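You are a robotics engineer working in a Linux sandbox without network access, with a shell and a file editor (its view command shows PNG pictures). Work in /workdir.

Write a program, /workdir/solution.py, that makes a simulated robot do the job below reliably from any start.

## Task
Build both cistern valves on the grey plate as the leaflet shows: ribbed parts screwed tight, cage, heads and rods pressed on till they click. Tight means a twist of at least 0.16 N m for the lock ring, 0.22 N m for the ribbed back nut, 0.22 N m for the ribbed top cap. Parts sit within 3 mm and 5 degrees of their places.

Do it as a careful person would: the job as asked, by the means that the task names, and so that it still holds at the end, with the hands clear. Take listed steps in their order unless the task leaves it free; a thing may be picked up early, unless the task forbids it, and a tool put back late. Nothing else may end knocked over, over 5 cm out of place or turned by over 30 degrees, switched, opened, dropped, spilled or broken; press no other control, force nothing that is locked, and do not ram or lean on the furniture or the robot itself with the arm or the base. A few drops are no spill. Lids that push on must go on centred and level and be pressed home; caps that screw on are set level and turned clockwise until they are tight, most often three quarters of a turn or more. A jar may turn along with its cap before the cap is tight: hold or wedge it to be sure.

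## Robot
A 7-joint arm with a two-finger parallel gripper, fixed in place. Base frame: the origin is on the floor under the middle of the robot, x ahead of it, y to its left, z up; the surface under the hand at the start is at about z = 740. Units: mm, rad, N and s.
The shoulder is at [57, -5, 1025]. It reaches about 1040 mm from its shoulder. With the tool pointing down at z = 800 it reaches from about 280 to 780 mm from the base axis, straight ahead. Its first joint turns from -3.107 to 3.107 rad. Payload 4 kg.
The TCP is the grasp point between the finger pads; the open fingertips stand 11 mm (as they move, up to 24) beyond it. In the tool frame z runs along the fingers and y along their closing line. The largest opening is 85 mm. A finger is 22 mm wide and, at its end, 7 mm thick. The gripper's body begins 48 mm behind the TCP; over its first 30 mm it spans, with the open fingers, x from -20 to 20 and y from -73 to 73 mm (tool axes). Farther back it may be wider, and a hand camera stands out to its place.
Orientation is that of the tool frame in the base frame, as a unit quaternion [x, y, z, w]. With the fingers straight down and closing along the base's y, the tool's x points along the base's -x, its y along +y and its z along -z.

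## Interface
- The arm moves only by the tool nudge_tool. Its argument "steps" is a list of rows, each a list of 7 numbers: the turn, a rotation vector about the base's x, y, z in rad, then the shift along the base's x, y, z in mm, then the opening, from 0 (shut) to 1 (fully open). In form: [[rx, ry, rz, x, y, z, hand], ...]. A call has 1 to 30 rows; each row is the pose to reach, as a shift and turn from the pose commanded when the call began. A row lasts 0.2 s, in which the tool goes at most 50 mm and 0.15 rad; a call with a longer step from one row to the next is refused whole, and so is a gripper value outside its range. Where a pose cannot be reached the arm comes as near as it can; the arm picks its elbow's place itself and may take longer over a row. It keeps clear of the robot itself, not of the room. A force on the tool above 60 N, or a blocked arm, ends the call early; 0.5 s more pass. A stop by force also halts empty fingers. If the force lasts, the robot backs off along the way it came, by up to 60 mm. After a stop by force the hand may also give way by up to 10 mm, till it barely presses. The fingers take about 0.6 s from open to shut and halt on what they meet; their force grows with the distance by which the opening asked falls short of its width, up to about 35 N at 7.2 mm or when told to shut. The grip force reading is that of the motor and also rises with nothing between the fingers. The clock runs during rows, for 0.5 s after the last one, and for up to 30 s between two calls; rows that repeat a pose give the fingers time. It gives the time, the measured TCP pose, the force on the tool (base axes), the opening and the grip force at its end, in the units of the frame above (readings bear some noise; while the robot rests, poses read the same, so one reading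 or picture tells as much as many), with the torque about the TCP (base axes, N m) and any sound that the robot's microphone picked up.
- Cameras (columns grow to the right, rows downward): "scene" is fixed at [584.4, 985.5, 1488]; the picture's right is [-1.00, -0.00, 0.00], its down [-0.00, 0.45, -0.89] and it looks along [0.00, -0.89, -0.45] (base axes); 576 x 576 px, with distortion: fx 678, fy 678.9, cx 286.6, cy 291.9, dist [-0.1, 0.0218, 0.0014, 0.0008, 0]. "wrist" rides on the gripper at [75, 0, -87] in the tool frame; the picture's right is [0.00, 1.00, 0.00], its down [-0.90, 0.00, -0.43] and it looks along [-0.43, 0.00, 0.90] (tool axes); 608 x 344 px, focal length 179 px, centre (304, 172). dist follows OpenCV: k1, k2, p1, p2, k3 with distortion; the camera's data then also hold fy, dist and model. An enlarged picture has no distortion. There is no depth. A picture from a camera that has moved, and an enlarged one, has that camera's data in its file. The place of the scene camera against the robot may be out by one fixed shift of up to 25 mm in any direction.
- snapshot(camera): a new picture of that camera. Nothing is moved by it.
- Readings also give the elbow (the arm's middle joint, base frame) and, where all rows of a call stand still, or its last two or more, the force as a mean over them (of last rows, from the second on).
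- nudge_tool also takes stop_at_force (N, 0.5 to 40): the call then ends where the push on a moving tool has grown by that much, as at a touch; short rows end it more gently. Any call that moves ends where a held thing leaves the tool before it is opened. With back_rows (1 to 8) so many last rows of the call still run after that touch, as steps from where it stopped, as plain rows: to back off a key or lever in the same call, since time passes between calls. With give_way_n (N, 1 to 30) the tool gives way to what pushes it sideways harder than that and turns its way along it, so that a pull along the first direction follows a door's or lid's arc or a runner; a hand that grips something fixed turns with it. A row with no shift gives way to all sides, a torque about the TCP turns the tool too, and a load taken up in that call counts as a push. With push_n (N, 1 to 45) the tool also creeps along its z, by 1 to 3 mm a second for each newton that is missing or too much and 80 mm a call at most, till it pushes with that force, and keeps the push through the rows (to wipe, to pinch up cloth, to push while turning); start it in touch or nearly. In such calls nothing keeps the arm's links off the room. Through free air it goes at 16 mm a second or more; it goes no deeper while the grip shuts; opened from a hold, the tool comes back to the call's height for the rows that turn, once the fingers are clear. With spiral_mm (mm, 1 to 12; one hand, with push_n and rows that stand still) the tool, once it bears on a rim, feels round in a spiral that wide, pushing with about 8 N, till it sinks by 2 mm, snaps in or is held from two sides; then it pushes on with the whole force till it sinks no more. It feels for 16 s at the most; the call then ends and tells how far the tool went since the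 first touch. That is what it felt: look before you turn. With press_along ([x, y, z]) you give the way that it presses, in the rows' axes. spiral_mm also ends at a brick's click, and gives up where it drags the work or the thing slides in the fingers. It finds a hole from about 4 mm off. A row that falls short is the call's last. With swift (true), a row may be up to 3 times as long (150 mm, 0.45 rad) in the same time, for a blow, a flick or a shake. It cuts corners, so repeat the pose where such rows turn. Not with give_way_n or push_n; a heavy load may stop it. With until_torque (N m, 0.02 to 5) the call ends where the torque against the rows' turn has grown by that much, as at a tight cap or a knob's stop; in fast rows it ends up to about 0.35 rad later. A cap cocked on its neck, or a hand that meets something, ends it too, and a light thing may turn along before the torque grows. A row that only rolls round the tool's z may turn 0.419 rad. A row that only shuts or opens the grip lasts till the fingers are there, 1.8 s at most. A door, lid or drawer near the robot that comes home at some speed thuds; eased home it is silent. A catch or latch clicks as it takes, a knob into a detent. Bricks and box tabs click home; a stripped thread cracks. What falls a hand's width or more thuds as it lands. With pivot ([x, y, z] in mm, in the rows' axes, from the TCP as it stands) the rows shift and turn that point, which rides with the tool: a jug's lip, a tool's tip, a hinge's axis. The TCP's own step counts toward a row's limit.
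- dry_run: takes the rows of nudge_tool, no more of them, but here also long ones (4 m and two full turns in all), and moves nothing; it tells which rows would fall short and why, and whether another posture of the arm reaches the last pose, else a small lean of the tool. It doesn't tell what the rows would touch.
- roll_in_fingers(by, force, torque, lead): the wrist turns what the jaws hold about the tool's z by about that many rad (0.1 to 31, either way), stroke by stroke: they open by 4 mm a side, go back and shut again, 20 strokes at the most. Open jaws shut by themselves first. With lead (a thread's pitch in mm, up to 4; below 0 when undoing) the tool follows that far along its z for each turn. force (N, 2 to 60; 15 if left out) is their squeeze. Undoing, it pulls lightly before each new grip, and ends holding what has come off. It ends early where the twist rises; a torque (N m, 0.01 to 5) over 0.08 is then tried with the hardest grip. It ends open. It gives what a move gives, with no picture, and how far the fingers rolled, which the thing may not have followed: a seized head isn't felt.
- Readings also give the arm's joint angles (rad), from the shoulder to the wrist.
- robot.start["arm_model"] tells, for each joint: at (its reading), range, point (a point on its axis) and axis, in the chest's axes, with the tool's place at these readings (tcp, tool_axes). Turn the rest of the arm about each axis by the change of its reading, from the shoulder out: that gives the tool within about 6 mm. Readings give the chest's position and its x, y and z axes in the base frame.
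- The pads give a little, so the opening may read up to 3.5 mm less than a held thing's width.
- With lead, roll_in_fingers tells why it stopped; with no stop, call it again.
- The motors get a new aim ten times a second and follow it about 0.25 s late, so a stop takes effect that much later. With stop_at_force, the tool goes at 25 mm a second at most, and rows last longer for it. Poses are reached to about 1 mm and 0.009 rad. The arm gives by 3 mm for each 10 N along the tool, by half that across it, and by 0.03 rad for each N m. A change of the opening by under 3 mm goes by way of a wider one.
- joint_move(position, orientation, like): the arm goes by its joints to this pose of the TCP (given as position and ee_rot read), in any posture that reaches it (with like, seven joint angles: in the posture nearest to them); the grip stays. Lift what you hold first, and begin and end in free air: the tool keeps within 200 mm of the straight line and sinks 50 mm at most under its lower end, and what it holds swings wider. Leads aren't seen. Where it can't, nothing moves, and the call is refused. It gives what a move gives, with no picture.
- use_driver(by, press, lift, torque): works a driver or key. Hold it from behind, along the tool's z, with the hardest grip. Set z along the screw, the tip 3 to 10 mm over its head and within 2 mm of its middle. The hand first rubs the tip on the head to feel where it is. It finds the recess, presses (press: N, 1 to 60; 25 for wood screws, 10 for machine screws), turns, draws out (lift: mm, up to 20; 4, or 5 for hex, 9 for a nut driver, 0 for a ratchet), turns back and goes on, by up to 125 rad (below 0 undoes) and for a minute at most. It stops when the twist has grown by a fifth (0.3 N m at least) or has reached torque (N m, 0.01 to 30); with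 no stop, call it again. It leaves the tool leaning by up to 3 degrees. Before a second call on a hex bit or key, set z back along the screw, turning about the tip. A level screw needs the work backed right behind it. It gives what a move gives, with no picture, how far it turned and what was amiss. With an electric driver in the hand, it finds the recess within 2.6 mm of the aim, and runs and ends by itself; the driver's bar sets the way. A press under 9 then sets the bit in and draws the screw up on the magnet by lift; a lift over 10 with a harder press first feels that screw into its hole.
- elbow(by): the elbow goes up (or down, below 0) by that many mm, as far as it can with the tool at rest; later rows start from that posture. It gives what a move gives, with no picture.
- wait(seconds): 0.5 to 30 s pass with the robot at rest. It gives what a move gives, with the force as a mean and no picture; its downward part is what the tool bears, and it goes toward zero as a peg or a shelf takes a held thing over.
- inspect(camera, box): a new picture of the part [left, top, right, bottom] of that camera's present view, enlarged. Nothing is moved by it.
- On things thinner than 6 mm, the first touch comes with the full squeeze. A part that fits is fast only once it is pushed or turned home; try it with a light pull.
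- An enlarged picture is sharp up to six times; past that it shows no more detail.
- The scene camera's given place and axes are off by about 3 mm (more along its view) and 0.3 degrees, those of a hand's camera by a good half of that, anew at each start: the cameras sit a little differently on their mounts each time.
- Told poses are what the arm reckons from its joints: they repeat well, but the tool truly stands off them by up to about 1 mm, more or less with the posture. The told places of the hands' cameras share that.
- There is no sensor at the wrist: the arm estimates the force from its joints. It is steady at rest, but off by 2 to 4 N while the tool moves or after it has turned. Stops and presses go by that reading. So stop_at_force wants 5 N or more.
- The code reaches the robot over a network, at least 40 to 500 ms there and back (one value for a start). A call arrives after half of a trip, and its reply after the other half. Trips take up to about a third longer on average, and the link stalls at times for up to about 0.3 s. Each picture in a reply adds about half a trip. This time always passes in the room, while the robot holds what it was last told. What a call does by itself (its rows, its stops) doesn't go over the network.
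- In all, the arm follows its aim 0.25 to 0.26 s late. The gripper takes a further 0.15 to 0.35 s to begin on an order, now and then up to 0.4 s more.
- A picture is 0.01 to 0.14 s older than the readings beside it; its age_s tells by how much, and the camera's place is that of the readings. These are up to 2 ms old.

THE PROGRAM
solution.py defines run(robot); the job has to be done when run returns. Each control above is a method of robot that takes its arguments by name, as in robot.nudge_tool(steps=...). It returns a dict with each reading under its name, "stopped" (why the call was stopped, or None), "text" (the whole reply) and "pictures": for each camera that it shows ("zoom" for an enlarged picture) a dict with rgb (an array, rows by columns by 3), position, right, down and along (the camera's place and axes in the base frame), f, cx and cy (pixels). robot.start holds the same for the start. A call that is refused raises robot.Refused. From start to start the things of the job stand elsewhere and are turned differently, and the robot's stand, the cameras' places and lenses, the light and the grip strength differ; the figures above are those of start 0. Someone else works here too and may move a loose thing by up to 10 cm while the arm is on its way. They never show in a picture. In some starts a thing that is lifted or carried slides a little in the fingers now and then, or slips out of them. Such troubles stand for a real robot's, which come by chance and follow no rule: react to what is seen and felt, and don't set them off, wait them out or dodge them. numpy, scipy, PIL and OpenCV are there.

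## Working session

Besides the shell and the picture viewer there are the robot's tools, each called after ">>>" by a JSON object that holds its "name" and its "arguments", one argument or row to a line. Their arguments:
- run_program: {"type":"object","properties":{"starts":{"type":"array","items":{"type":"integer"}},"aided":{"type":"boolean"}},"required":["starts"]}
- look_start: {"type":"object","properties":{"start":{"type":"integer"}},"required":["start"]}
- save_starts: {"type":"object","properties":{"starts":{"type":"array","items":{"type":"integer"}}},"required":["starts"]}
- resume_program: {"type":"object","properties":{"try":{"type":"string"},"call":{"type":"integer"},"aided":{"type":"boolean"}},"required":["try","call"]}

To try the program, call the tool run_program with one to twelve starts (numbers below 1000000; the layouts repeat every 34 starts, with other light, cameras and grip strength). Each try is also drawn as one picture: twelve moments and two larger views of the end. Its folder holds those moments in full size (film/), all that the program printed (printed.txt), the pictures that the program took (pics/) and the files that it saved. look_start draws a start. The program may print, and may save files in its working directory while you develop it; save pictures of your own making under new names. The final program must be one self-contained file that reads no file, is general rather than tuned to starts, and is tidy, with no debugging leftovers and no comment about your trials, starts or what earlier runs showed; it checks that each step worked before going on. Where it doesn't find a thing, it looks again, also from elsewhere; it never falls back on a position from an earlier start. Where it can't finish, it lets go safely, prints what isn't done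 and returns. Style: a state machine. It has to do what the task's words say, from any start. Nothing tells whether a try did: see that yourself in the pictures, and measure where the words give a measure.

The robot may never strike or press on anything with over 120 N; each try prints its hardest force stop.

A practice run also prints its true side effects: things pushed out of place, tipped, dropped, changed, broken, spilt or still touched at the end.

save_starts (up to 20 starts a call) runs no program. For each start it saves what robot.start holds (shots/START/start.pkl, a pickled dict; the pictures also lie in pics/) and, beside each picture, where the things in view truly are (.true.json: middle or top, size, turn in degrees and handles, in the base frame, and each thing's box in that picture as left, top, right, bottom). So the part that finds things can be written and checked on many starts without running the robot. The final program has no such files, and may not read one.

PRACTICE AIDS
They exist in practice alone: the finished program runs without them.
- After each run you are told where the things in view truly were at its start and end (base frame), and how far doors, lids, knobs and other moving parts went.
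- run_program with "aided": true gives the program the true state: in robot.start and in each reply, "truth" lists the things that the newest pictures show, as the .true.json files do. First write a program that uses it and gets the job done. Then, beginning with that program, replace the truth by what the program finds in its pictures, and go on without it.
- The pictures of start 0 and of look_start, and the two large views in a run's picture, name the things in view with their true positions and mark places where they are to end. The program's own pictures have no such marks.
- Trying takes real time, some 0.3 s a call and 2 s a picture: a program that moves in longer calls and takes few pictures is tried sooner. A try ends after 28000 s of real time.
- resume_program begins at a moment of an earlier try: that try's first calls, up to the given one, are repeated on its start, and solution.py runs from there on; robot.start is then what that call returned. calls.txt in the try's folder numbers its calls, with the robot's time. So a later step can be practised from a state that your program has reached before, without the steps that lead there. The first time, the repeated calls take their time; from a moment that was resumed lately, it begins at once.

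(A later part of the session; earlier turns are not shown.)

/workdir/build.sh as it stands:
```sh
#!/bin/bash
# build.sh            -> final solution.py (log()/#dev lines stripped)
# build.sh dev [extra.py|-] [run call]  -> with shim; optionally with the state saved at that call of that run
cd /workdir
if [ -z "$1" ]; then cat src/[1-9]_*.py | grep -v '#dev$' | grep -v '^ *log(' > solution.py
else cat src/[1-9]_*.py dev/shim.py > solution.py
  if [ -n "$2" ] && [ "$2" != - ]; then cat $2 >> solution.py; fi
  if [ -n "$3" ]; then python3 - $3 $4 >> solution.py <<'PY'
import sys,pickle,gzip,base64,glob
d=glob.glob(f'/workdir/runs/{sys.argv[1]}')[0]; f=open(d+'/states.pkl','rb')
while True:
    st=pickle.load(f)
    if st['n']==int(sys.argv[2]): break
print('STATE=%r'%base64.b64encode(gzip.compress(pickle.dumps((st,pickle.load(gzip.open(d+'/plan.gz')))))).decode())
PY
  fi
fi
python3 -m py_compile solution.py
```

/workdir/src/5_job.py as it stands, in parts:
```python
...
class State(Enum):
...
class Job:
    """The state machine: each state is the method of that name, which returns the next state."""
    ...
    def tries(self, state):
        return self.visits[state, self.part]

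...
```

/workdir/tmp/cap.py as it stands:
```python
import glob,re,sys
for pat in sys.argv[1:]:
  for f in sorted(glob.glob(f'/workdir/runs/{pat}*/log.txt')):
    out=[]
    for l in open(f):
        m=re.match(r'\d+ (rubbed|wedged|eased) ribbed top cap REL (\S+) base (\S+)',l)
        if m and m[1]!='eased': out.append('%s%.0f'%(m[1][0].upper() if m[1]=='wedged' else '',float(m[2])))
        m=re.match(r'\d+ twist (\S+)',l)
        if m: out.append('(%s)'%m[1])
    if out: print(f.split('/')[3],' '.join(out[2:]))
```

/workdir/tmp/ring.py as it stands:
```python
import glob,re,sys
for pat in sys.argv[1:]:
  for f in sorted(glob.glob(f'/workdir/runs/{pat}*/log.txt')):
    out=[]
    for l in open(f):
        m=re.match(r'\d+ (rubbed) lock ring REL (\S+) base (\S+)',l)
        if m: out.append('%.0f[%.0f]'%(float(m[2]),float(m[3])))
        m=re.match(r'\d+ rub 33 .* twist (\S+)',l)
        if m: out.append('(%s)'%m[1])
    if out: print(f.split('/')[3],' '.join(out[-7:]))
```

>>> {"name": "run_program", "arguments": {
  "starts": [20,21,22,23,24,25,26]
}}

```text
start 20: the program ran to its end; ended at 1734 s after 761 calls; force stops 0; side effects: none; picture: runs/040_start20/film.png
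truly, at the start (base frame, mm): flush seal middle [578.0, -101.0, 747.0], turned 150.0 degrees; overflow pipe middle [693.0, -327.0, 807.0], turned -155.0 degrees; weight ring middle [642.0, -49.0, 746.0], turned -52.0 degrees; yellow float middle [686.0, 50.0, 758.0], turned -148.0 degrees; rubber washer middle [256.0, -313.0, 744.0], turned 109.0 degrees; blue float middle [350.0, -429.0, 764.0], turned 30.0 degrees; inlet filter middle [265.0, -672.0, 758.0], turned 17.0 degrees; diaphragm plug middle [127.0, -532.0, 751.0], turned -141.0 degrees; valve cage middle [635.0, -418.0, 796.0], turned -78.0 degrees; lock ring middle [824.0, -112.0, 749.0], turned -83.0 degrees; rod head middle [429.0, -203.0, 758.0], turned -166.0 degrees; green push rod middle [214.0, -481.0, 768.0], turned 90.0 degrees; orange push rod middle [299.0, -571.0, 768.0], turned 45.0 degrees; ribbed back nut middle [338.0, -248.0, 748.0], turned -9.0 degrees; inlet head middle [249.0, -591.0, 764.0], turned 172.0 degrees; ribbed top cap middle [366.0, -330.0, 748.0], turned -159.0 degrees
truly, at the end (base frame, mm): overflow pipe middle [565.0, -283.0, 843.0], turned -162.0 degrees; weight ring middle [565.0, -283.0, 786.0], turned -35.0 degrees; yellow float middle [565.0, -283.0, 810.0], turned 176.0 degrees; rubber washer middle [492.0, -358.0, 764.0], turned 127.0 degrees; blue float middle [491.0, -357.0, 809.0], turned 47.0 degrees; diaphragm plug middle [491.0, -355.0, 907.0], turned 153.0 degrees; valve cage middle [566.0, -283.0, 820.0], turned 9.0 degrees; lock ring middle [566.0, -283.0, 870.0], turned -28.0 degrees; rod head middle [565.0, -283.0, 915.0], turned -136.0 degrees; green push rod middle [575.0, -273.0, 949.0], turned 142.0 degrees; orange push rod middle [555.0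, -293.0, 949.0], turned 157.0 degrees; ribbed back nut middle [491.0, -357.0, 777.0], turned -20.0 degrees; inlet head middle [491.0, -356.0, 882.0], turned 149.0 degrees; ribbed top cap middle [491.0, -355.0, 901.0], turned 79.0 degrees
The ribbed back nut took a twist of over 0.31 N m.
The lock ring took a twist of 0.07 N m.
The lock ring took a twist of 0.34 N m.
The ribbed top cap took a twist of 0.02 N m.
The ribbed top cap took a twist of 0.68 N m.
The ribbed top cap took a twist of 0.42 N m.
The green push rod has slipped out of the fingers.
Both valves are built.

start 21: the program ran to its end; ended at 1771 s after 699 calls; force stops 0; side effects: none; picture: runs/040_start21/film.png
truly, at the start (base frame, mm): flush seal middle [71.0, 628.0, 747.0], turned 56.0 degrees; overflow pipe middle [434.0, 511.0, 807.0], turned 101.0 degrees; weight ring middle [34.0, 553.0, 746.0], turned 64.0 degrees; yellow float middle [276.0, 450.0, 758.0], turned -125.0 degrees; rubber washer middle [281.0, 323.0, 744.0], turned -157.0 degrees; blue float middle [311.0, 227.0, 764.0], turned 114.0 degrees; inlet filter middle [573.0, 334.0, 758.0], turned 25.0 degrees; diaphragm plug middle [532.0, -18.0, 751.0], turned -112.0 degrees; valve cage middle [150.0, 441.0, 796.0], turned -32.0 degrees; lock ring middle [218.0, 556.0, 749.0], turned 136.0 degrees; rod head middle [344.0, 612.0, 758.0], turned -174.0 degrees; green push rod middle [773.0, 141.0, 768.0], turned -97.0 degrees; orange push rod middle [563.0, 138.0, 768.0], turned 0.0 degrees; ribbed back nut middle [408.0, 149.0, 748.0], turned -12.0 degrees; inlet head middle [815.0, 72.0, 764.0], turned 86.0 degrees; ribbed top cap middle [714.0, -17.0, 748.0], turned 170.0 degrees
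truly, at the end (base frame, mm): overflow pipe middle [389.0, 389.0, 843.0], turned 95.0 degrees; weight ring middle [389.0, 388.0, 786.0], turned 11.0 degrees; yellow float middle [389.0, 388.0, 810.0], turned -136.0 degrees; rubber washer middle [463.0, 314.0, 764.0], turned 179.0 degrees; blue float middle [464.0, 315.0, 809.0], turned 115.0 degrees; diaphragm plug middle [463.0, 315.0, 906.0], turned -146.0 degrees; valve cage middle [389.0, 389.0, 820.0], turned 57.0 degrees; lock ring middle [389.0, 389.0, 870.0], turned -127.0 degrees; rod head middle [389.0, 389.0, 915.0], turned -44.0 degrees; green push rod middle [379.0, 398.0, 949.0], turned -38.0 degrees; orange push rod middle [399.0, 379.0, 949.0], turned 122.0 degrees; ribbed back nut middle [463.0, 315.0, 777.0], turned -23.0 degrees; inlet head middle [463.0, 315.0, 882.0], turned 57.0 degrees; ribbed top cap middle [463.0, 314.0, 900.0], turned 113.0 degrees
The ribbed back nut took a twist of over 0.31 N m.
The lock ring took a twist of 0.25 N m.
The ribbed top cap took a twist of 0.39 N m.
The ribbed top cap took a twist of 0.55 N m.
Both valves are built.

start 22: the program ran to its end; ended at 1802 s after 736 calls; force stops 0; side effects: none; picture: runs/040_start22/film.png
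truly, at the start (base frame, mm): flush seal middle [424.0, -234.0, 747.0], turned 93.0 degrees; overflow pipe middle [764.0, -192.0, 807.0], turned -75.0 degrees; weight ring middle [596.0, 83.0, 746.0], turned 137.0 degrees; yellow float middle [658.0, -189.0, 758.0], turned 24.0 degrees; rubber washer middle [320.0, -453.0, 744.0], turned 83.0 degrees; blue float middle [197.0, -446.0, 764.0], turned -159.0 degrees; inlet filter middle [361.0, -205.0, 758.0], turned -102.0 degrees; diaphragm plug middle [215.0, -284.0, 751.0], turned -173.0 degrees; valve cage middle [832.0, -137.0, 796.0], turned -5.0 degrees; lock ring middle [661.0, -26.0, 749.0], turned -153.0 degrees; rod head middle [733.0, 82.0, 758.0], turned 60.0 degrees; green push rod middle [538.0, -385.0, 768.0], turned -140.0 degrees; orange push rod middle [361.0, -269.0, 768.0], turned 18.0 degrees; ribbed back nut middle [321.0, -676.0, 748.0], turned -102.0 degrees; inlet head middle [404.0, -146.0, 764.0], turned -146.0 degrees; ribbed top cap middle [375.0, -401.0, 748.0], turned 85.0 degrees
truly, at the end (base frame, mm): overflow pipe middle [531.0, -248.0, 843.0], turned -38.0 degrees; weight ring middle [530.0, -247.0, 786.0], turned 156.0 degrees; yellow float middle [530.0, -248.0, 810.0], turned 68.0 degrees; rubber washer middle [455.0, -322.0, 764.0], turned 130.0 degrees; blue float middle [456.0, -321.0, 809.0], turned -126.0 degrees; diaphragm plug middle [455.0, -322.0, 906.0], turned 10.0 degrees; valve cage middle [530.0, -248.0, 820.0], turned 63.0 degrees; lock ring middle [530.0, -248.0, 870.0], turned -84.0 degrees; rod head middle [531.0, -248.0, 915.0], turned -135.0 degrees; green push rod middle [541.0, -238.0, 949.0], turned -131.0 degrees; orange push rod middle [521.0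, -257.0, 949.0], turned 131.0 degrees; ribbed back nut middle [456.0, -322.0, 777.0], turned -75.0 degrees; inlet head middle [456.0, -322.0, 882.0], turned -2.0 degrees; ribbed top cap middle [456.0, -322.0, 900.0], turned -134.0 degrees
The ribbed back nut took a twist of over 0.31 N m.
The lock ring took a twist of 0.24 N m.
The ribbed top cap took a twist of 0.50 N m.
The ribbed top cap took a twist of 0.44 N m.
The rod head has slipped out of the fingers.
The rod head lies tipped over.
Both valves are built.

start 23: the program ran to its end; ended at 1851 s after 716 calls; force stops 0; side effects: none; picture: runs/040_start23/film.png
truly, at the start (base frame, mm): flush seal middle [437.0, -110.0, 747.0], turned 75.0 degrees; overflow pipe middle [725.0, -303.0, 807.0], turned -66.0 degrees; weight ring middle [698.0, -139.0, 746.0], turned -59.0 degrees; yellow float middle [399.0, -191.0, 758.0], turned 133.0 degrees; rubber washer middle [297.0, -253.0, 744.0], turned -156.0 degrees; blue float middle [535.0, -443.0, 764.0], turned 120.0 degrees; inlet filter middle [393.0, -384.0, 758.0], turned 163.0 degrees; diaphragm plug middle [333.0, -342.0, 751.0], turned -153.0 degrees; valve cage middle [814.0, -52.0, 796.0], turned -2.0 degrees; lock ring middle [610.0, -385.0, 749.0], turned -63.0 degrees; rod head middle [721.0, 68.0, 758.0], turned 45.0 degrees; green push rod middle [108.0, -471.0, 768.0], turned 130.0 degrees; orange push rod middle [298.0, -648.0, 768.0], turned 109.0 degrees; ribbed back nut middle [255.0, -548.0, 748.0], turned 153.0 degrees; inlet head middle [340.0, -424.0, 764.0], turned 140.0 degrees; ribbed top cap middle [125.0, -394.0, 748.0], turned -48.0 degrees
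truly, at the end (base frame, mm): overflow pipe middle [530.0, -248.0, 843.0], turned -79.0 degrees; weight ring middle [530.0, -247.0, 786.0], turned -67.0 degrees; yellow float middle [529.0, -248.0, 810.0], turned 128.0 degrees; rubber washer middle [456.0, -322.0, 764.0], turned -150.0 degrees; blue float middle [456.0, -322.0, 809.0], turned 121.0 degrees; diaphragm plug middle [455.0, -322.0, 906.0], turned 53.0 degrees; valve cage middle [530.0, -248.0, 820.0], turned 105.0 degrees; lock ring middle [530.0, -248.0, 870.0], turned 77.0 degrees; rod head middle [530.0, -248.0, 915.0], turned -135.0 degrees; green push rod middle [540.0, -238.0, 949.0], turned -173.0 degrees; orange push rod middle [520.0, -258.0, 949.0], turned -114.0 degrees; ribbed back nut middle [456.0, -322.0, 777.0], turned 165.0 degrees; inlet head middle [456.0, -322.0, 882.0], turned -2.0 degrees; ribbed top cap middle [456.0, -322.0, 900.0], turned 167.0 degrees
The ribbed back nut took a twist of over 0.31 N m.
The lock ring took a twist of 0.40 N m.
The ribbed top cap took a twist of 0.12 N m.
The ribbed top cap took a twist of 0.77 N m.
The ribbed top cap took a twist of 0.28 N m.
Both valves are built.

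start 24: the program ran to its end; ended at 1844 s after 759 calls; force stops 1, the hardest at 60 N; side effects: none; picture: runs/040_start24/film.png
truly, at the start (base frame, mm): flush seal middle [431.0, -247.0, 747.0], turned 22.0 degrees; overflow pipe middle [587.0, -167.0, 807.0], turned -30.0 degrees; weight ring middle [519.0, -95.0, 746.0], turned 98.0 degrees; yellow float middle [632.0, -35.0, 758.0], turned -42.0 degrees; rubber washer middle [406.0, -433.0, 744.0], turned 42.0 degrees; blue float middle [237.0, -511.0, 764.0], turned 47.0 degrees; inlet filter middle [485.0, -470.0, 758.0], turned -152.0 degrees; diaphragm plug middle [146.0, -584.0, 751.0], turned 40.0 degrees; valve cage middle [682.0, -343.0, 796.0], turned 95.0 degrees; lock ring middle [878.0, -23.0, 749.0], turned 21.0 degrees; rod head middle [743.0, -140.0, 758.0], turned 7.0 degrees; green push rod middle [536.0, -516.0, 768.0], turned 66.0 degrees; orange push rod middle [431.0, -482.0, 768.0], turned 60.0 degrees; ribbed back nut middle [313.0, -280.0, 748.0], turned -139.0 degrees; inlet head middle [357.0, -363.0, 764.0], turned 116.0 degrees; ribbed top cap middle [320.0, -541.0, 748.0], turned -168.0 degrees
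truly, at the end (base frame, mm): overflow pipe middle [565.0, -283.0, 843.0], turned -86.0 degrees; weight ring middle [566.0, -283.0, 786.0], turned 26.0 degrees; yellow float middle [565.0, -283.0, 810.0], turned -108.0 degrees; rubber washer middle [491.0, -357.0, 764.0], turned 53.0 degrees; blue float middle [492.0, -357.0, 809.0], turned 79.0 degrees; diaphragm plug middle [490.0, -357.0, 907.0], turned -61.0 degrees; valve cage middle [566.0, -283.0, 820.0], turned 132.0 degrees; lock ring middle [566.0, -283.0, 870.0], turned 21.0 degrees; rod head middle [565.0, -283.0, 915.0], turned -136.0 degrees; green push rod middle [575.0, -273.0, 949.0], turned 123.0 degrees; orange push rod middle [555.0, -293.0, 949.0], turned -179.0 degrees; ribbed back nut middle [491.0, -357.0, 777.0], turned 159.0 degrees; inlet head middle [491.0, -357.0, 882.0], turned -16.0 degrees; ribbed top cap middle [491.0, -357.0, 900.0], turned 46.0 degrees
The ribbed back nut took a twist of over 0.31 N m.
The lock ring took a twist of 0.00 N m.
The lock ring took a twist of 0.15 N m.
The lock ring took a twist of 0.28 N m.
The ribbed top cap took a twist of 0.85 N m.
Both valves are built.

start 25: the program ran to its end; ended at 1787 s after 741 calls; force stops 0; side effects: none; picture: runs/040_start25/film.png
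truly, at the start (base frame, mm): flush seal middle [642.0, -157.0, 747.0], turned -36.0 degrees; overflow pipe middle [488.0, -55.0, 807.0], turned 109.0 degrees; weight ring middle [773.0, 40.0, 746.0], turned -21.0 degrees; yellow float middle [426.0, -112.0, 758.0], turned -170.0 degrees; rubber washer middle [171.0, -508.0, 744.0], turned 97.0 degrees; blue float middle [587.0, -254.0, 764.0], turned 149.0 degrees; inlet filter middle [285.0, -628.0, 758.0], turned 180.0 degrees; diaphragm plug middle [203.0, -461.0, 751.0], turned -36.0 degrees; valve cage middle [674.0, 99.0, 796.0], turned 125.0 degrees; lock ring middle [602.0, 23.0, 749.0], turned 115.0 degrees; rod head middle [380.0, -50.0, 758.0], turned 142.0 degrees; green push rod middle [333.0, -224.0, 768.0], turned 21.0 degrees; orange push rod middle [262.0, -462.0, 768.0], turned 54.0 degrees; ribbed back nut middle [134.0, -448.0, 748.0], turned -46.0 degrees; inlet head middle [101.0, -600.0, 764.0], turned -62.0 degrees; ribbed top cap middle [218.0, -373.0, 748.0], turned 44.0 degrees
truly, at the end (base frame, mm): overflow pipe middle [495.0, -212.0, 843.0], turned 81.0 degrees; weight ring middle [495.0, -212.0, 786.0], turned -69.0 degrees; yellow float middle [495.0, -212.0, 810.0], turned 172.0 degrees; rubber washer middle [421.0, -286.0, 764.0], turned 145.0 degrees; blue float middle [421.0, -287.0, 809.0], turned 22.0 degrees; diaphragm plug middle [419.0, -287.0, 907.0], turned 23.0 degrees; valve cage middle [495.0, -212.0, 820.0], turned 67.0 degrees; lock ring middle [495.0, -212.0, 870.0], turned -157.0 degrees; rod head middle [495.0, -212.0, 915.0], turned -135.0 degrees; green push rod middle [505.0, -202.0, 949.0], turned 70.0 degrees; orange push rod middle [485.0, -222.0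, 949.0], turned 167.0 degrees; ribbed back nut middle [421.0, -286.0, 777.0], turned -23.0 degrees; inlet head middle [420.0, -287.0, 882.0], turned 35.0 degrees; ribbed top cap middle [420.0, -287.0, 901.0], turned 93.0 degrees; leaflet middle [634.0, -434.0, 873.0], turned -136.0 degrees
The ribbed back nut took a twist of over 0.31 N m.
The valve cage has slipped out of the fingers.
The valve cage lies tipped over.
The lock ring took a twist of 0.36 N m.
The ribbed top cap took a twist of 0.50 N m.
The ribbed top cap took a twist of 0.86 N m.
Both valves are built.

start 26: the program ran to its end; ended at 1654 s after 690 calls; force stops 0; side effects: none; picture: runs/040_start26/film.png
truly, at the start (base frame, mm): flush seal middle [726.0, -123.0, 747.0], turned 45.0 degrees; overflow pipe middle [761.0, -16.0, 807.0], turned 141.0 degrees; weight ring middle [533.0, 10.0, 746.0], turned -135.0 degrees; yellow float middle [421.0, -198.0, 758.0], turned 64.0 degrees; rubber washer middle [460.0, -455.0, 744.0], turned 111.0 degrees; blue float middle [59.0, -515.0, 764.0], turned 67.0 degrees; inlet filter middle [512.0, -477.0, 758.0], turned 71.0 degrees; diaphragm plug middle [335.0, -394.0, 751.0], turned -84.0 degrees; valve cage middle [678.0, 127.0, 796.0], turned 173.0 degrees; lock ring middle [682.0, -199.0, 749.0], turned 67.0 degrees; rod head middle [908.0, -25.0, 758.0], turned 117.0 degrees; green push rod middle [250.0, -227.0, 768.0], turned -67.0 degrees; orange push rod middle [608.0, -358.0, 768.0], turned 79.0 degrees; ribbed back nut middle [238.0, -425.0, 748.0], turned 6.0 degrees; inlet head middle [143.0, -401.0, 764.0], turned 10.0 degrees; ribbed top cap middle [335.0, -298.0, 748.0], turned -174.0 degrees
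truly, at the end (base frame, mm): overflow pipe middle [530.0, -247.0, 843.0], turned 110.0 degrees; weight ring middle [530.0, -248.0, 786.0], turned 177.0 degrees; yellow float middle [529.0, -248.0, 810.0], turned 69.0 degrees; rubber washer middle [456.0, -322.0, 764.0], turned 117.0 degrees; blue float middle [456.0, -322.0, 809.0], turned 116.0 degrees; diaphragm plug middle [456.0, -322.0, 907.0], turned 56.0 degrees; valve cage middle [530.0, -248.0, 820.0], turned -100.0 degrees; lock ring middle [530.0, -248.0, 870.0], turned -175.0 degrees; rod head middle [530.0, -247.0, 915.0], turned -135.0 degrees; green push rod middle [540.0, -238.0, 949.0], turned -42.0 degrees; orange push rod middle [520.0, -257.0, 949.0], turned 159.0 degrees; ribbed back nut middle [456.0, -322.0, 777.0], turned 7.0 degrees; inlet head middle [456.0, -322.0, 882.0], turned 170.0 degrees; ribbed top cap middle [455.0, -322.0, 900.0], turned -66.0 degrees
The ribbed back nut took a twist of over 0.31 N m.
The lock ring took a twist of 0.33 N m.
The ribbed top cap took a twist of 0.26 N m.
The ribbed top cap took a twist of 0.87 N m.
Both valves are built.
```

```bash
cd /workdir; python3 tmp/ring.py 029 031 032 033 034 035 037; python3 tmp/cap.py 031 032 033 035 037; grep -h -n "force" runs/037_start86/log.txt | grep -v "saf\|stop_at" | cut -c1-300 | head
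```

```text
029_start1 107[141] 215[125] 207[-98] 206[-121] 200[-140] 199[-153] 200[-177]
029_start10 304[44] 50[33] 40[-171] 40[163] 32[149] 32[131] 32[99]
029_start11 133[80] 243[61] 233[-149] 233[-176] 225[170] 225[154] 225[129]
029_start13 164[19] 261[12] 249[180] 249[155] 243[134] 244[111] 244[83]
029_start18 136[-94] 236[-104] 228[47] 227[20] 220[10] 221[-5] 221[-26]
029_start2 55[119] 156[110] 144[-90] 143[-113] 137[-125] 137[-141] 137[-167]
029_start3 143[117] 250[105] 241[-117] 241[-146] 234[-165] 234[175] 233[147]
029_start7 338[-84] 87[-102] 75[47] 74[25] 68[16] 68[-5] 68[-53]
029_start8 74[131] 178[120] 171[-116] 171[-138] 166[-149] 165[-164] 165[165]
029_start9 118[97] 227[79] 218[-104] 216[-131] 210[-152] 210[-175] 210[151]
031_start0 209[28] 298[28] 28[27] 133[15] 125[157] (0.31) 119[130]
031_start10 124[45] 215[44] 305[43] 50[29] 41[176] (0.44) 33[152]
031_start12 262[-4] 352[-4] 83[-5] 193[-19] 181[166] (0.28) 173[144]
031_start14 2[89] 92[88] 82[-109] (0.12) 75[-125] (0.30) 74[-153]
031_start15 306[40] 34[40] 124[40] 229[25] 222[168] (0.41) 215[149]
031_start16 53[32] 142[32] 232[31] 338[16] 329[160] (0.48) 322[130]
031_start17 58[151] 147[151] 236[151] 343[134] 332[-66] (0.39) 325[-88]
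031_start5 315[-45] 56[-55] 50[64] (0.11) 47[42] (0.33) 47[13]
032_start47 327[-142] 63[-148] 52[19] (0.10) 45[-2] (0.30) 45[-33]
033_start38 329[-46] 58[-46] 146[-46] 254[-56] 245[80] (0.45) 238[56]
033_start41 158[-79] 247[-79] 337[-80] 86[-97] 75[52] (0.33) 67[32]
033_start53 44[51] 133[51] 223[50] 329[36] 321[160] (0.34) 315[130]
035_start70 (0.31)
035_start71 (0.16)
035_start72 (0.25)
035_start75 (0.49)
035_start76 (0.33)
035_start77 (0.13) (0.27)
035_start81 (0.31)
035_start87 (0.15) (0.20)
037_start68 (0.22)
037_start69 (0.21)
037_start73 (0.30)
037_start78 (0.48)
037_start79 (0.32)
037_start80 (0.08) (0.25)
037_start82 (0.28)
037_start86 (0.35)
031_start0 53 146 115 W92 (0.76) 92
031_start10 265 357 346 W330 (0.60) 331
031_start12 225 333 245 W231 (0.29) 232 W230 (0.35) 231
031_start14 100 201 174 W153 (0.62) 154
031_start16 182 285 241 W222 (0.51) 221
031_start17 281 17 346 W328 (0.03) 328 W322 (0.98) 322
031_start5 127 218 212 W195 (1.10) 196
032_start47 352 90 50 W28 (0.73) 29
033_start38 28 117 108 W92 (0.39) 93 W84 (0.69) 84
033_start41 308 71 331 330 W316 (0.17) 315 W310 (1.03) 311
033_start53 130 220 216 W199 (0.45) 200
035_start70 
035_start71 
035_start72 
035_start75 
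035_start76 
035_start77 
035_start81 
035_start87 
037_start68 (-0.26) (0.05) (0.59)
037_start69 
037_start73 
037_start78 
037_start79 
037_start80 
037_start82 
037_start86 (0.88)
588:420   > nudge {'push_n': 33, 'n': 18, 'last': [0.0, 0.0, -0.9, 0.0, 0.0, 0.0, 0.42]} [456.7, 384.6, 902.5] F [-1.7, 0.7, 3.5] T [-0.27, -0.11, 0.14] w 35.60 0.10 q3,6,7 [0.02, 1.07, -0.31] t 1128.60 stopped in row 18: the force on the tool passed its limit at 60 N (the readings are from after th
```

```bash
cd /workdir && for f in runs/03[1-7]*/log.txt; do echo "$f: $(grep -h -E '^[0-9]+ (check|rubbed) ribbed top cap' $f | tail -2 | cut -c1-150 | tail -1)"; done | grep cap; cat tmp/vw.py
```

```text
runs/031_start0/log.txt: 569 check ribbed top cap 0.32 [-0.48 -0.33  0.  ] TRUE d [-0.8 -0.7  0.5] foot 152 yaw 96 tilt 1
runs/031_start10/log.txt: 712 check ribbed top cap 0.29 [-0.69 -0.09  0.  ] TRUE d [0.1 0.1 0.5] foot 152 yaw 155 tilt 1
runs/031_start12/log.txt: 643 check ribbed top cap 0.41 [ 0.91 -1.17  0.  ] TRUE d [0.  1.8 0.5] foot 152 yaw -95 tilt 0
runs/031_start14/log.txt: 668 check ribbed top cap 0.49 [ 0.24 -0.42  0.  ] TRUE d [-0.1  0.8  0.5] foot 152 yaw -65 tilt 1
runs/031_start16/log.txt: 703 check ribbed top cap 0.42 [ 0.55 -0.72  0.  ] TRUE d [0.5 0.1 0.5] foot 152 yaw -1 tilt 0
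runs/031_start17/log.txt: 613 check ribbed top cap 0.46 [ 0.07 -0.57  0.  ] TRUE d [-0.6  0.4  0.5] foot 152 yaw -37 tilt 1
runs/031_start5/log.txt: 606 check ribbed top cap 0.45 [-0.39 -0.26  0.  ] TRUE d [0.5 0.9 0.5] foot 152 yaw 173 tilt 1
runs/032_start47/log.txt: 935 check ribbed top cap 0.43 [ 0.15 -0.41  0.  ] TRUE d [ 0.  -1.   0.5] foot 152 yaw 17 tilt 0
runs/033_start38/log.txt: 1017 check ribbed top cap 0.42 [-0.33 -0.19  0.  ] TRUE d [ 0.4 -0.6  0.5] foot 152 yaw 48 tilt 0
runs/033_start41/log.txt: 1022 check ribbed top cap 0.39 [ 1.35 -0.47  0.  ] TRUE d [-0.4  0.6  0.5] foot 152 yaw -8 tilt 0
runs/033_start53/log.txt: 982 check ribbed top cap 0.36 [-0.64  0.17  0.  ] TRUE d [-0.4 -0.2  0.5] foot 152 yaw -98 tilt 1
runs/035_start70/log.txt: 543 check ribbed top cap 0.34 [-0.44 -0.46  0.  ] 
runs/035_start71/log.txt: 638 check ribbed top cap 0.35 [ 1.01 -1.01  0.  ] 
runs/035_start72/log.txt: 613 check ribbed top cap 0.44 [-0.06 -0.91  0.  ] 
runs/035_start75/log.txt: 611 check ribbed top cap 0.31 [ 0.32 -0.87  0.  ] 
runs/035_start76/log.txt: 603 check ribbed top cap 0.41 [ 1.05 -0.8   0.  ] 
runs/035_start77/log.txt: 604 check ribbed top cap 0.53 [-0.55 -0.04  0.  ] 
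runs/035_start81/log.txt: 583 check ribbed top cap 0.40 [ 0.1  -0.36  0.  ] 
runs/035_start87/log.txt: 634 check ribbed top cap 0.35 [-0.1  -0.43  0.  ] 
runs/037_start68/log.txt: 711 check ribbed top cap 0.45 [-0.35  0.25  0.  ] 
runs/037_start69/log.txt: 545 check ribbed top cap 0.38 [ 0.37 -0.18  0.  ] 
runs/037_start73/log.txt: 600 check ribbed top cap 0.57 [ 0.68 -1.17  0.  ] 
runs/037_start78/log.txt: 656 check ribbed top cap 0.41 [ 0.64 -0.96  0.  ] 
runs/037_start79/log.txt: 583 check ribbed top cap 0.48 [-1.54  0.66  0.  ] 
runs/037_start80/log.txt: 641 check ribbed top cap 0.46 [ 0.03 -1.04  0.  ] 
runs/037_start82/log.txt: 810 check ribbed top cap 0.41 [-0.41 -0.83  0.  ] 
runs/037_start86/log.txt: 606 check ribbed top cap 0.52 [ 0.47 -0.17  0.  ] 
import pickle,sys,time,glob
for f in ('1_model','2_vision','3_arm','4_bench'): exec(open(f'/workdir/src/{f}.py').read())
np.set_printoptions(suppress=True,precision=2,linewidth=220)
import gzip
def states(run):
    out=[]
    with open(f'/workdir/runs/{run}/states.pkl','rb') as f:
        while True:
            try: out.append(pickle.load(f))
            except Exception: return out
def log(*a): pass
def err(*a): return ''
def mount_of(run):
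    if glob.glob(f'/workdir/runs/{run}/states.pkl'): return states(run)[-1]['mount']
    return pickle.load(gzip.open(sorted(glob.glob(f'/workdir/runs/{run}/state*.gz'))[-1]))['mount']
def views(run,want=lambda d:True):
    m=mount_of(run); out=[]
    with open(f'/workdir/runs/{run}/views.pkl','rb') as f:
        while True:
            try: d=pickle.load(f)
            except Exception: break
            if not want(d): continue
            if isinstance(d['pic']['rgb'],bytes): d['pic']['rgb']=cv2.imdecode(np.frombuffer(d['pic']['rgb'],np.uint8),1)[...,::-1].copy()
            d['view']=View(d['pic'],Pose(*d['tool']),d['opening'],d['table'],m); d['pose']=d['pose'] and Pose(*d['pose']); d['run']=run; out.append(d)
    return out
PARTS={p.name:p for p in valve_set()}
def draw(view,shape,pose,tag='',k=1.0,gap=2):
    im=cv2.resize(view.rgb,None,fx=k,fy=k,interpolation=cv2.INTER_CUBIC)
    if pose is not None:
        P=pose.apply(shape.edges(pose.inverse().apply(view.eye),gap)[0]); P=P[view.shows(P,shape)]
        for u in (view.project(P)+.5)*k-.5: cv2.circle(im,tuple(np.round(np.clip(u,-9999,9999)*16).astype(int).tolist()),10,(255,0,255),-1,cv2.LINE_AA,4)
    cv2.putText(im,tag,(int(130*k),16),0,.5,(255,255,0)); return im
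def sheet(ims,out,cols):
    h=max(i.shape[0] for i in ims); w=max(i.shape[1] for i in ims); M=np.zeros((h*((len(ims)+cols-1)//cols),w*cols,3),np.uint8)
    for k,i in enumerate(ims): M[k//cols*h:k//cols*h+i.shape[0],k%cols*w:k%cols*w+i.shape[1]]=i
    cv2.imwrite(out,M[...,::-1])

def screens(d,without=()):
    out=[(SEAT,Pose(d['axis']['flush'])),(STEM,Pose(d['axis']['fill']))]
    return out+[(PARTS[n].shape,Pose(*p)) for n,(p,f) in d['parts'].items() if p is not None and n not in without]
```

```bash
cd /workdir && cat > dev/e23.py <<'EOF'

# ---- practice only: only the top of the fill valve, with many wedge strokes
_choose=Job.choose
def _choose2(j):
    left=[j.bench[n] for n in ('inlet filter','inlet head','diaphragm plug','ribbed top cap') if not j.bench[n].fitted]
    if not left: return State.PARK
    j.bench.parts.sort(key=lambda p:(not p.fitted,p not in left))
    return _choose(j)
Job.choose=_choose2
Job.tight=lambda j,twist,margin: j.tries(State.TIGHTEN_CAP)>=6
EOF
./build.sh dev dev/e23.py; grep -B12 -A22 "wedged" runs/033_start38/log.txt | sed -e "s/'//g" | cut -c1-230 | head -44
```

```text
955 rub 12 4.75 foot 152.53 sunk 0.50 twist 0
956 rubbed ribbed top cap REL 108.00 base 102.00 117.00 TRUE d [-0.2 -0.4  1. ] foot 152 yaw -150 tilt 0
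956 == TIGHTEN_CAP ribbed top cap 1 clicks 2 real 1920
957   > nudge {n: 2, last: [0.0, 0.0, 0.0, 0.0, 0.0, 31.91, 0.38]} [314.4, -463.3, 973.9] F [0.4, -0.8, 0.3] T [0.19, 0.01, -0.09] w 31.90 0.00 q3,6,7 [0.31, 1.28, 0.13] t 2083.70  
958   > joint {} [314.1, -464.0, 974.1] F [-0.5, -0.5, -0.2] T [0.11, -0.22, -0.03] w 31.90 0.00 q3,6,7 [0.01, 1.26, 0.41] t 2085.20  
959   > nudge {n: 1, last: [0.0, 0.0, 0.0, 0.0, 0.0, 0.0, 0.75]} [314.1, -463.7, 973.7] F [0.24, -0.11, -0.79] T [0.15, -0.19, 0.0] w 64.00 0.00 q3,6,7 [0.01, 1.26, 0.41] t 2086.40  
960   > nudge {stop_at_force: 14, n: 4, last: [0.0, 0.0, 0.0, 0.0, 0.0, -60.0, 0.75]} [313.9, -463.7, 913.2] F [0.0, -0.5, 0.8] T [-0.06, 0.1, 0.2] w 64.00 0.10 q3,6,7 [0.02, 1.1, 0.41] t 2089.60  
961   > nudge {n: 1, last: [0.0, 0.0, 0.0, 0.0, 0.0, 0.0, 0.0]} [314.1, -463.4, 913.7] F [0.29, -0.14, 1.07] T [-0.13, 0.17, 0.15] w 47.70 38.90 q3,6,7 [0.02, 1.1, 0.41] t 2091.40  
962   > nudge {push_n: 27, n: 29, last: [-0.15, 0.11, -0.8, 5.26, 2.89, -0.54, 0.0]} [322.9, -461.6, 914.8] F [-22.4, -15.6, 4.9] T [-0.09, 0.46, 0.55] w 46.70 37.30 q3,6,7 [0.32, 1.13, -0.46] t 2097.80  
963   > wait {seconds: 0.5} [322.9, -461.5, 914.8] F [-22.06, -15.44, 4.49] T [-0.25, 0.5, 0.45] w 46.70 37.90 q3,6,7 [0.32, 1.12, -0.47] t 2098.90  
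964   > wait {seconds: 0.5} [322.9, -461.5, 914.8] F [-22.08, -15.36, 4.26] T [-0.28, 0.46, 0.37] w 46.70 37.60 q3,6,7 [0.32, 1.12, -0.47] t 2099.90  
965   > wait {seconds: 0.5} [322.9, -461.5, 914.8] F [-21.74, -15.74, 3.98] T [-0.31, 0.49, 0.39] w 46.70 37.20 q3,6,7 [0.32, 1.12, -0.47] t 2101.00  
966 wedged ribbed top cap REL 92.00 base 79.00 114.00 TRUE d [-5.2 -3.4  0. ] foot 147 yaw 171 tilt 10
967   > nudge {push_n: 1, n: 12, last: [0.09, -0.16, 0.0, -5.26, -2.89, 0.54, 0.0]} [314.3, -465.2, 915.4] F [-1.46, -1.86, 4.04] T [-0.26, 0.5, 0.12] w 46.70 37.20 q3,6,7 [0.24, 1.11, -0.29] t 2104.10  
968   > nudge {n: 1, last: [0.0, 0.0, 0.0, 0.0, 0.0, 0.0, 0.77]} [316.0, -462.9, 913.6] F [-0.17, -0.85, 2.66] T [-0.01, 0.24, 0.04] w 65.50 0.00 q3,6,7 [0.23, 1.11, -0.28] t 2105.20  
969   > wait {seconds: 0.5} [315.9, -462.9, 913.6] F [0.58, -0.68, 1.52] T [-0.02, 0.24, 0.05] w 65.50 0.10 q3,6,7 [0.23, 1.11, -0.28] t 2106.30  
970   > wait {seconds: 0.5} [315.9, -462.9, 913.6] F [0.63, -0.66, 1.34] T [0.01, 0.28, 0.04] w 65.50 0.00 q3,6,7 [0.23, 1.11, -0.28] t 2107.40  
971   > wait {seconds: 0.5} [315.9, -462.9, 913.6] F [0.66, -0.88, 1.33] T [0.02, 0.3, 0.06] w 65.50 0.10 q3,6,7 [0.23, 1.11, -0.28] t 2108.40  
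971 twist 0.39
972 eased ribbed top cap REL 93.00 base 79.00 118.00 TRUE d [ 0.8 -0.4 -1. ] foot 152 yaw 172 tilt 1
973   > nudge {n: 3, last: [0.0, 0.0, 0.0, 0.0, 0.0, 45.0, 0.77]} [315.4, -462.8, 959.2] F [-0.2, 0.5, 2.5] T [-0.09, 0.15, -0.03] w 65.50 0.10 q3,6,7 [0.24, 1.23, -0.29] t 2109.90  
974   > joint {} [314.1, -463.3, 958.6] F [1.1, 0.2, 1.4] T [0.02, 0.42, -0.11] w 65.50 0.10 q3,6,7 [-0.01, 1.23, -0.0] t 2111.50  
975   > nudge {n: 1, last: [0.0, 0.0, 0.0, 0.0, 0.0, 0.0, 0.38]} [314.0, -463.4, 958.6] F [1.18, 0.2, 1.44] T [-0.01, 0.43, -0.12] w 31.50 0.10 q3,6,7 [-0.01, 1.23, -0.0] t 2112.80  
976   > nudge {stop_at_force: 14, n: 2, last: [0.0, 0.0, 0.0, 0.0, 0.0, -16.44, 0.38]} [313.8, -463.7, 942.0] F [-0.6, 0.1, -0.5] T [-0.02, -0.29, 0.25] w 31.50 0.10 q3,6,7 [-0.01, 1.19, -0.0] t 2114.30  
977   > nudge {n: 21, last: [0.0, 0.0, 2.38, 0.0, 0.0, 0.0, 0.38]} [313.8, -463.8, 942.4] F [-0.7, 0.4, -0.3] T [-0.13, -0.23, 0.28] w 31.50 0.00 q3,6,7 [-0.59, 1.23, 2.09] t 2119.00  
978   > nudge {n: 4, last: [0.0, 0.0, 0.0, 0.0, 0.0, -7.0, 0.38]} [314.3, -464.2, 935.0] F [-0.9, -0.3, -0.6] T [-0.02, -0.27, 0.24] w 31.50 0.00 q3,6,7 [-0.59, 1.21, 2.08] t 2120.40  
979   > nudge {push_n: 15, n: 27, last: [0.0, 0.0, 1.53, 0.0, 0.0, 0.0, 0.38]} [313.4, -460.2, 932.1] F [3.0, 0.1, 16.2] T [-0.31, 0.37, 0.55] w 32.50 1.40 q3,6,7 [0.67, 1.19, -2.03] t 2129.30  
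980   > nudge {push_n: 1, n: 8, last: [0.0, 0.0, 0.0, 0.0, 0.0, 0.0, 0.38]} [313.3, -462.0, 932.4] F [2.2, 1.74, 4.12] T [-0.37, 0.42, 0.4] w 31.90 0.80 q3,6,7 [0.67, 1.22, -2.04] t 2131.50  
981   > nudge {n: 5, last: [0.0, 0.0, 0.0, 0.68, -1.24, 9.51, 0.38]} [314.1, -463.5, 941.2] F [1.1, 0.9, -0.2] T [-0.45, 0.37, 0.29] w 31.50 0.10 q3,6,7 [0.68, 1.24, -2.05] t 2133.10  
982   > nudge {n: 21, last: [0.0, 0.0, 2.38, 0.0, 0.0, 0.0, 0.38]} [314.0, -463.3, 941.0] F [-2.0, -0.6, -0.3] T [0.04, -0.33, 0.11] w 31.50 0.00 q3,6,7 [0.11, 1.18, 0.06] t 2137.80  
982 rub 15 4.75 foot 152.53 sunk 0.47 twist 0
983 rubbed ribbed top cap REL 93.00 base -159.00 117.00 TRUE d [ 0.7 -0.6  1. ] foot 152 yaw -66 tilt 1
983 == TIGHTEN_CAP ribbed top cap 2 clicks 2 real 1989
984   > nudge {n: 2, last: [0.0, 0.0, 0.0, 0.0, 0.0, 31.91, 0.38]} [313.9, -462.9, 972.9] F [-1.1, 0.5, -0.8] T [-0.12, -0.24, 0.05] w 31.50 0.00 q3,6,7 [0.11, 1.26, 0.05] t 2138.90  
985   > joint {} [313.6, -464.1, 973.5] F [-1.7, 0.5, -0.5] T [-0.08, -0.41, 0.16] w 31.50 0.00 q3,6,7 [0.02, 1.26, 0.41] t 2140.80  
986   > nudge {n: 1, last: [0.0, 0.0, 0.0, 0.0, 0.0, 0.0, 0.75]} [313.6, -464.1, 973.5] F [-1.24, 0.45, -0.56] T [-0.05, -0.31, 0.16] w 63.60 0.00 q3,6,7 [0.02, 1.26, 0.41] t 2142.10  
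987   > nudge {stop_at_force: 14, n: 4, last: [0.0, 0.0, 0.0, 0.0, 0.0, -60.0, 0.75]} [314.5, -463.3, 913.7] F [0.1, -1.0, 1.3] T [0.01, -0.04, 0.03] w 63.60 0.00 q3,6,7 [0.02, 1.1, 0.41] t 2145.30  
988   > nudge {n: 1, last: [0.0, 0.0, 0.0, 0.0, 0.0, 0.0, 0.0]} [314.5, -463.4, 913.9] F [-0.07, -0.96, 1.61] T [-0.09, -0.1, -0.04] w 48.10 39.10 q3,6,7 [0.02, 1.1, 0.41] t 2147.20  
989   > nudge {push_n: 27, n: 29, last: [-0.15, 0.11, -0.8, 5.26, 2.89, -0.54, 0.0]} [322.7, -465.0, 914.9] F [-19.8, -22.2, 1.1] T [0.02, 0.18, 0.71] w 47.70 37.00 q3,6,7 [0.33, 1.11, -0.45] t 2153.50  
990   > wait {seconds: 0.5} [322.6, -465.0, 915.0] F [-19.98, -22.22, 1.28] T [-0.02, 0.13, 0.57] w 47.70 37.30 q3,6,7 [0.33, 1.11, -0.45] t 2154.60  
991   > wait {seconds: 0.5} [322.6, -464.9, 915.0] F [-19.79, -22.27, 1.08] T [-0.05, 0.13, 0.59] w 47.70 37.00 q3,6,7 [0.33, 1.11, -0.45] t 2155.70  
992   > wait {seconds: 0.5} [322.6, -464.9, 915.0] F [-19.79, -22.35, 1.21] T [-0.04, 0.17, 0.54] w 47.70 36.90 q3,6,7 [0.33, 1.11, -0.46] t 2156.80  
993 wedged ribbed top cap REL 84.00 base -179.00 115.00 TRUE d [-4.3 -3.6  0. ] foot 148 yaw -95 tilt 9
994   > nudge {push_n: 1, n: 12, last: [0.09, -0.16, 0.0, -5.26, -2.89, 0.54, 0.0]} [314.7, -466.9, 915.5] F [1.56, -6.3, 1.95] T [-0.14, 0.37, -0.02] w 46.70 35.80 q3,6,7 [0.24, 1.1, -0.27] t 2159.90  
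```

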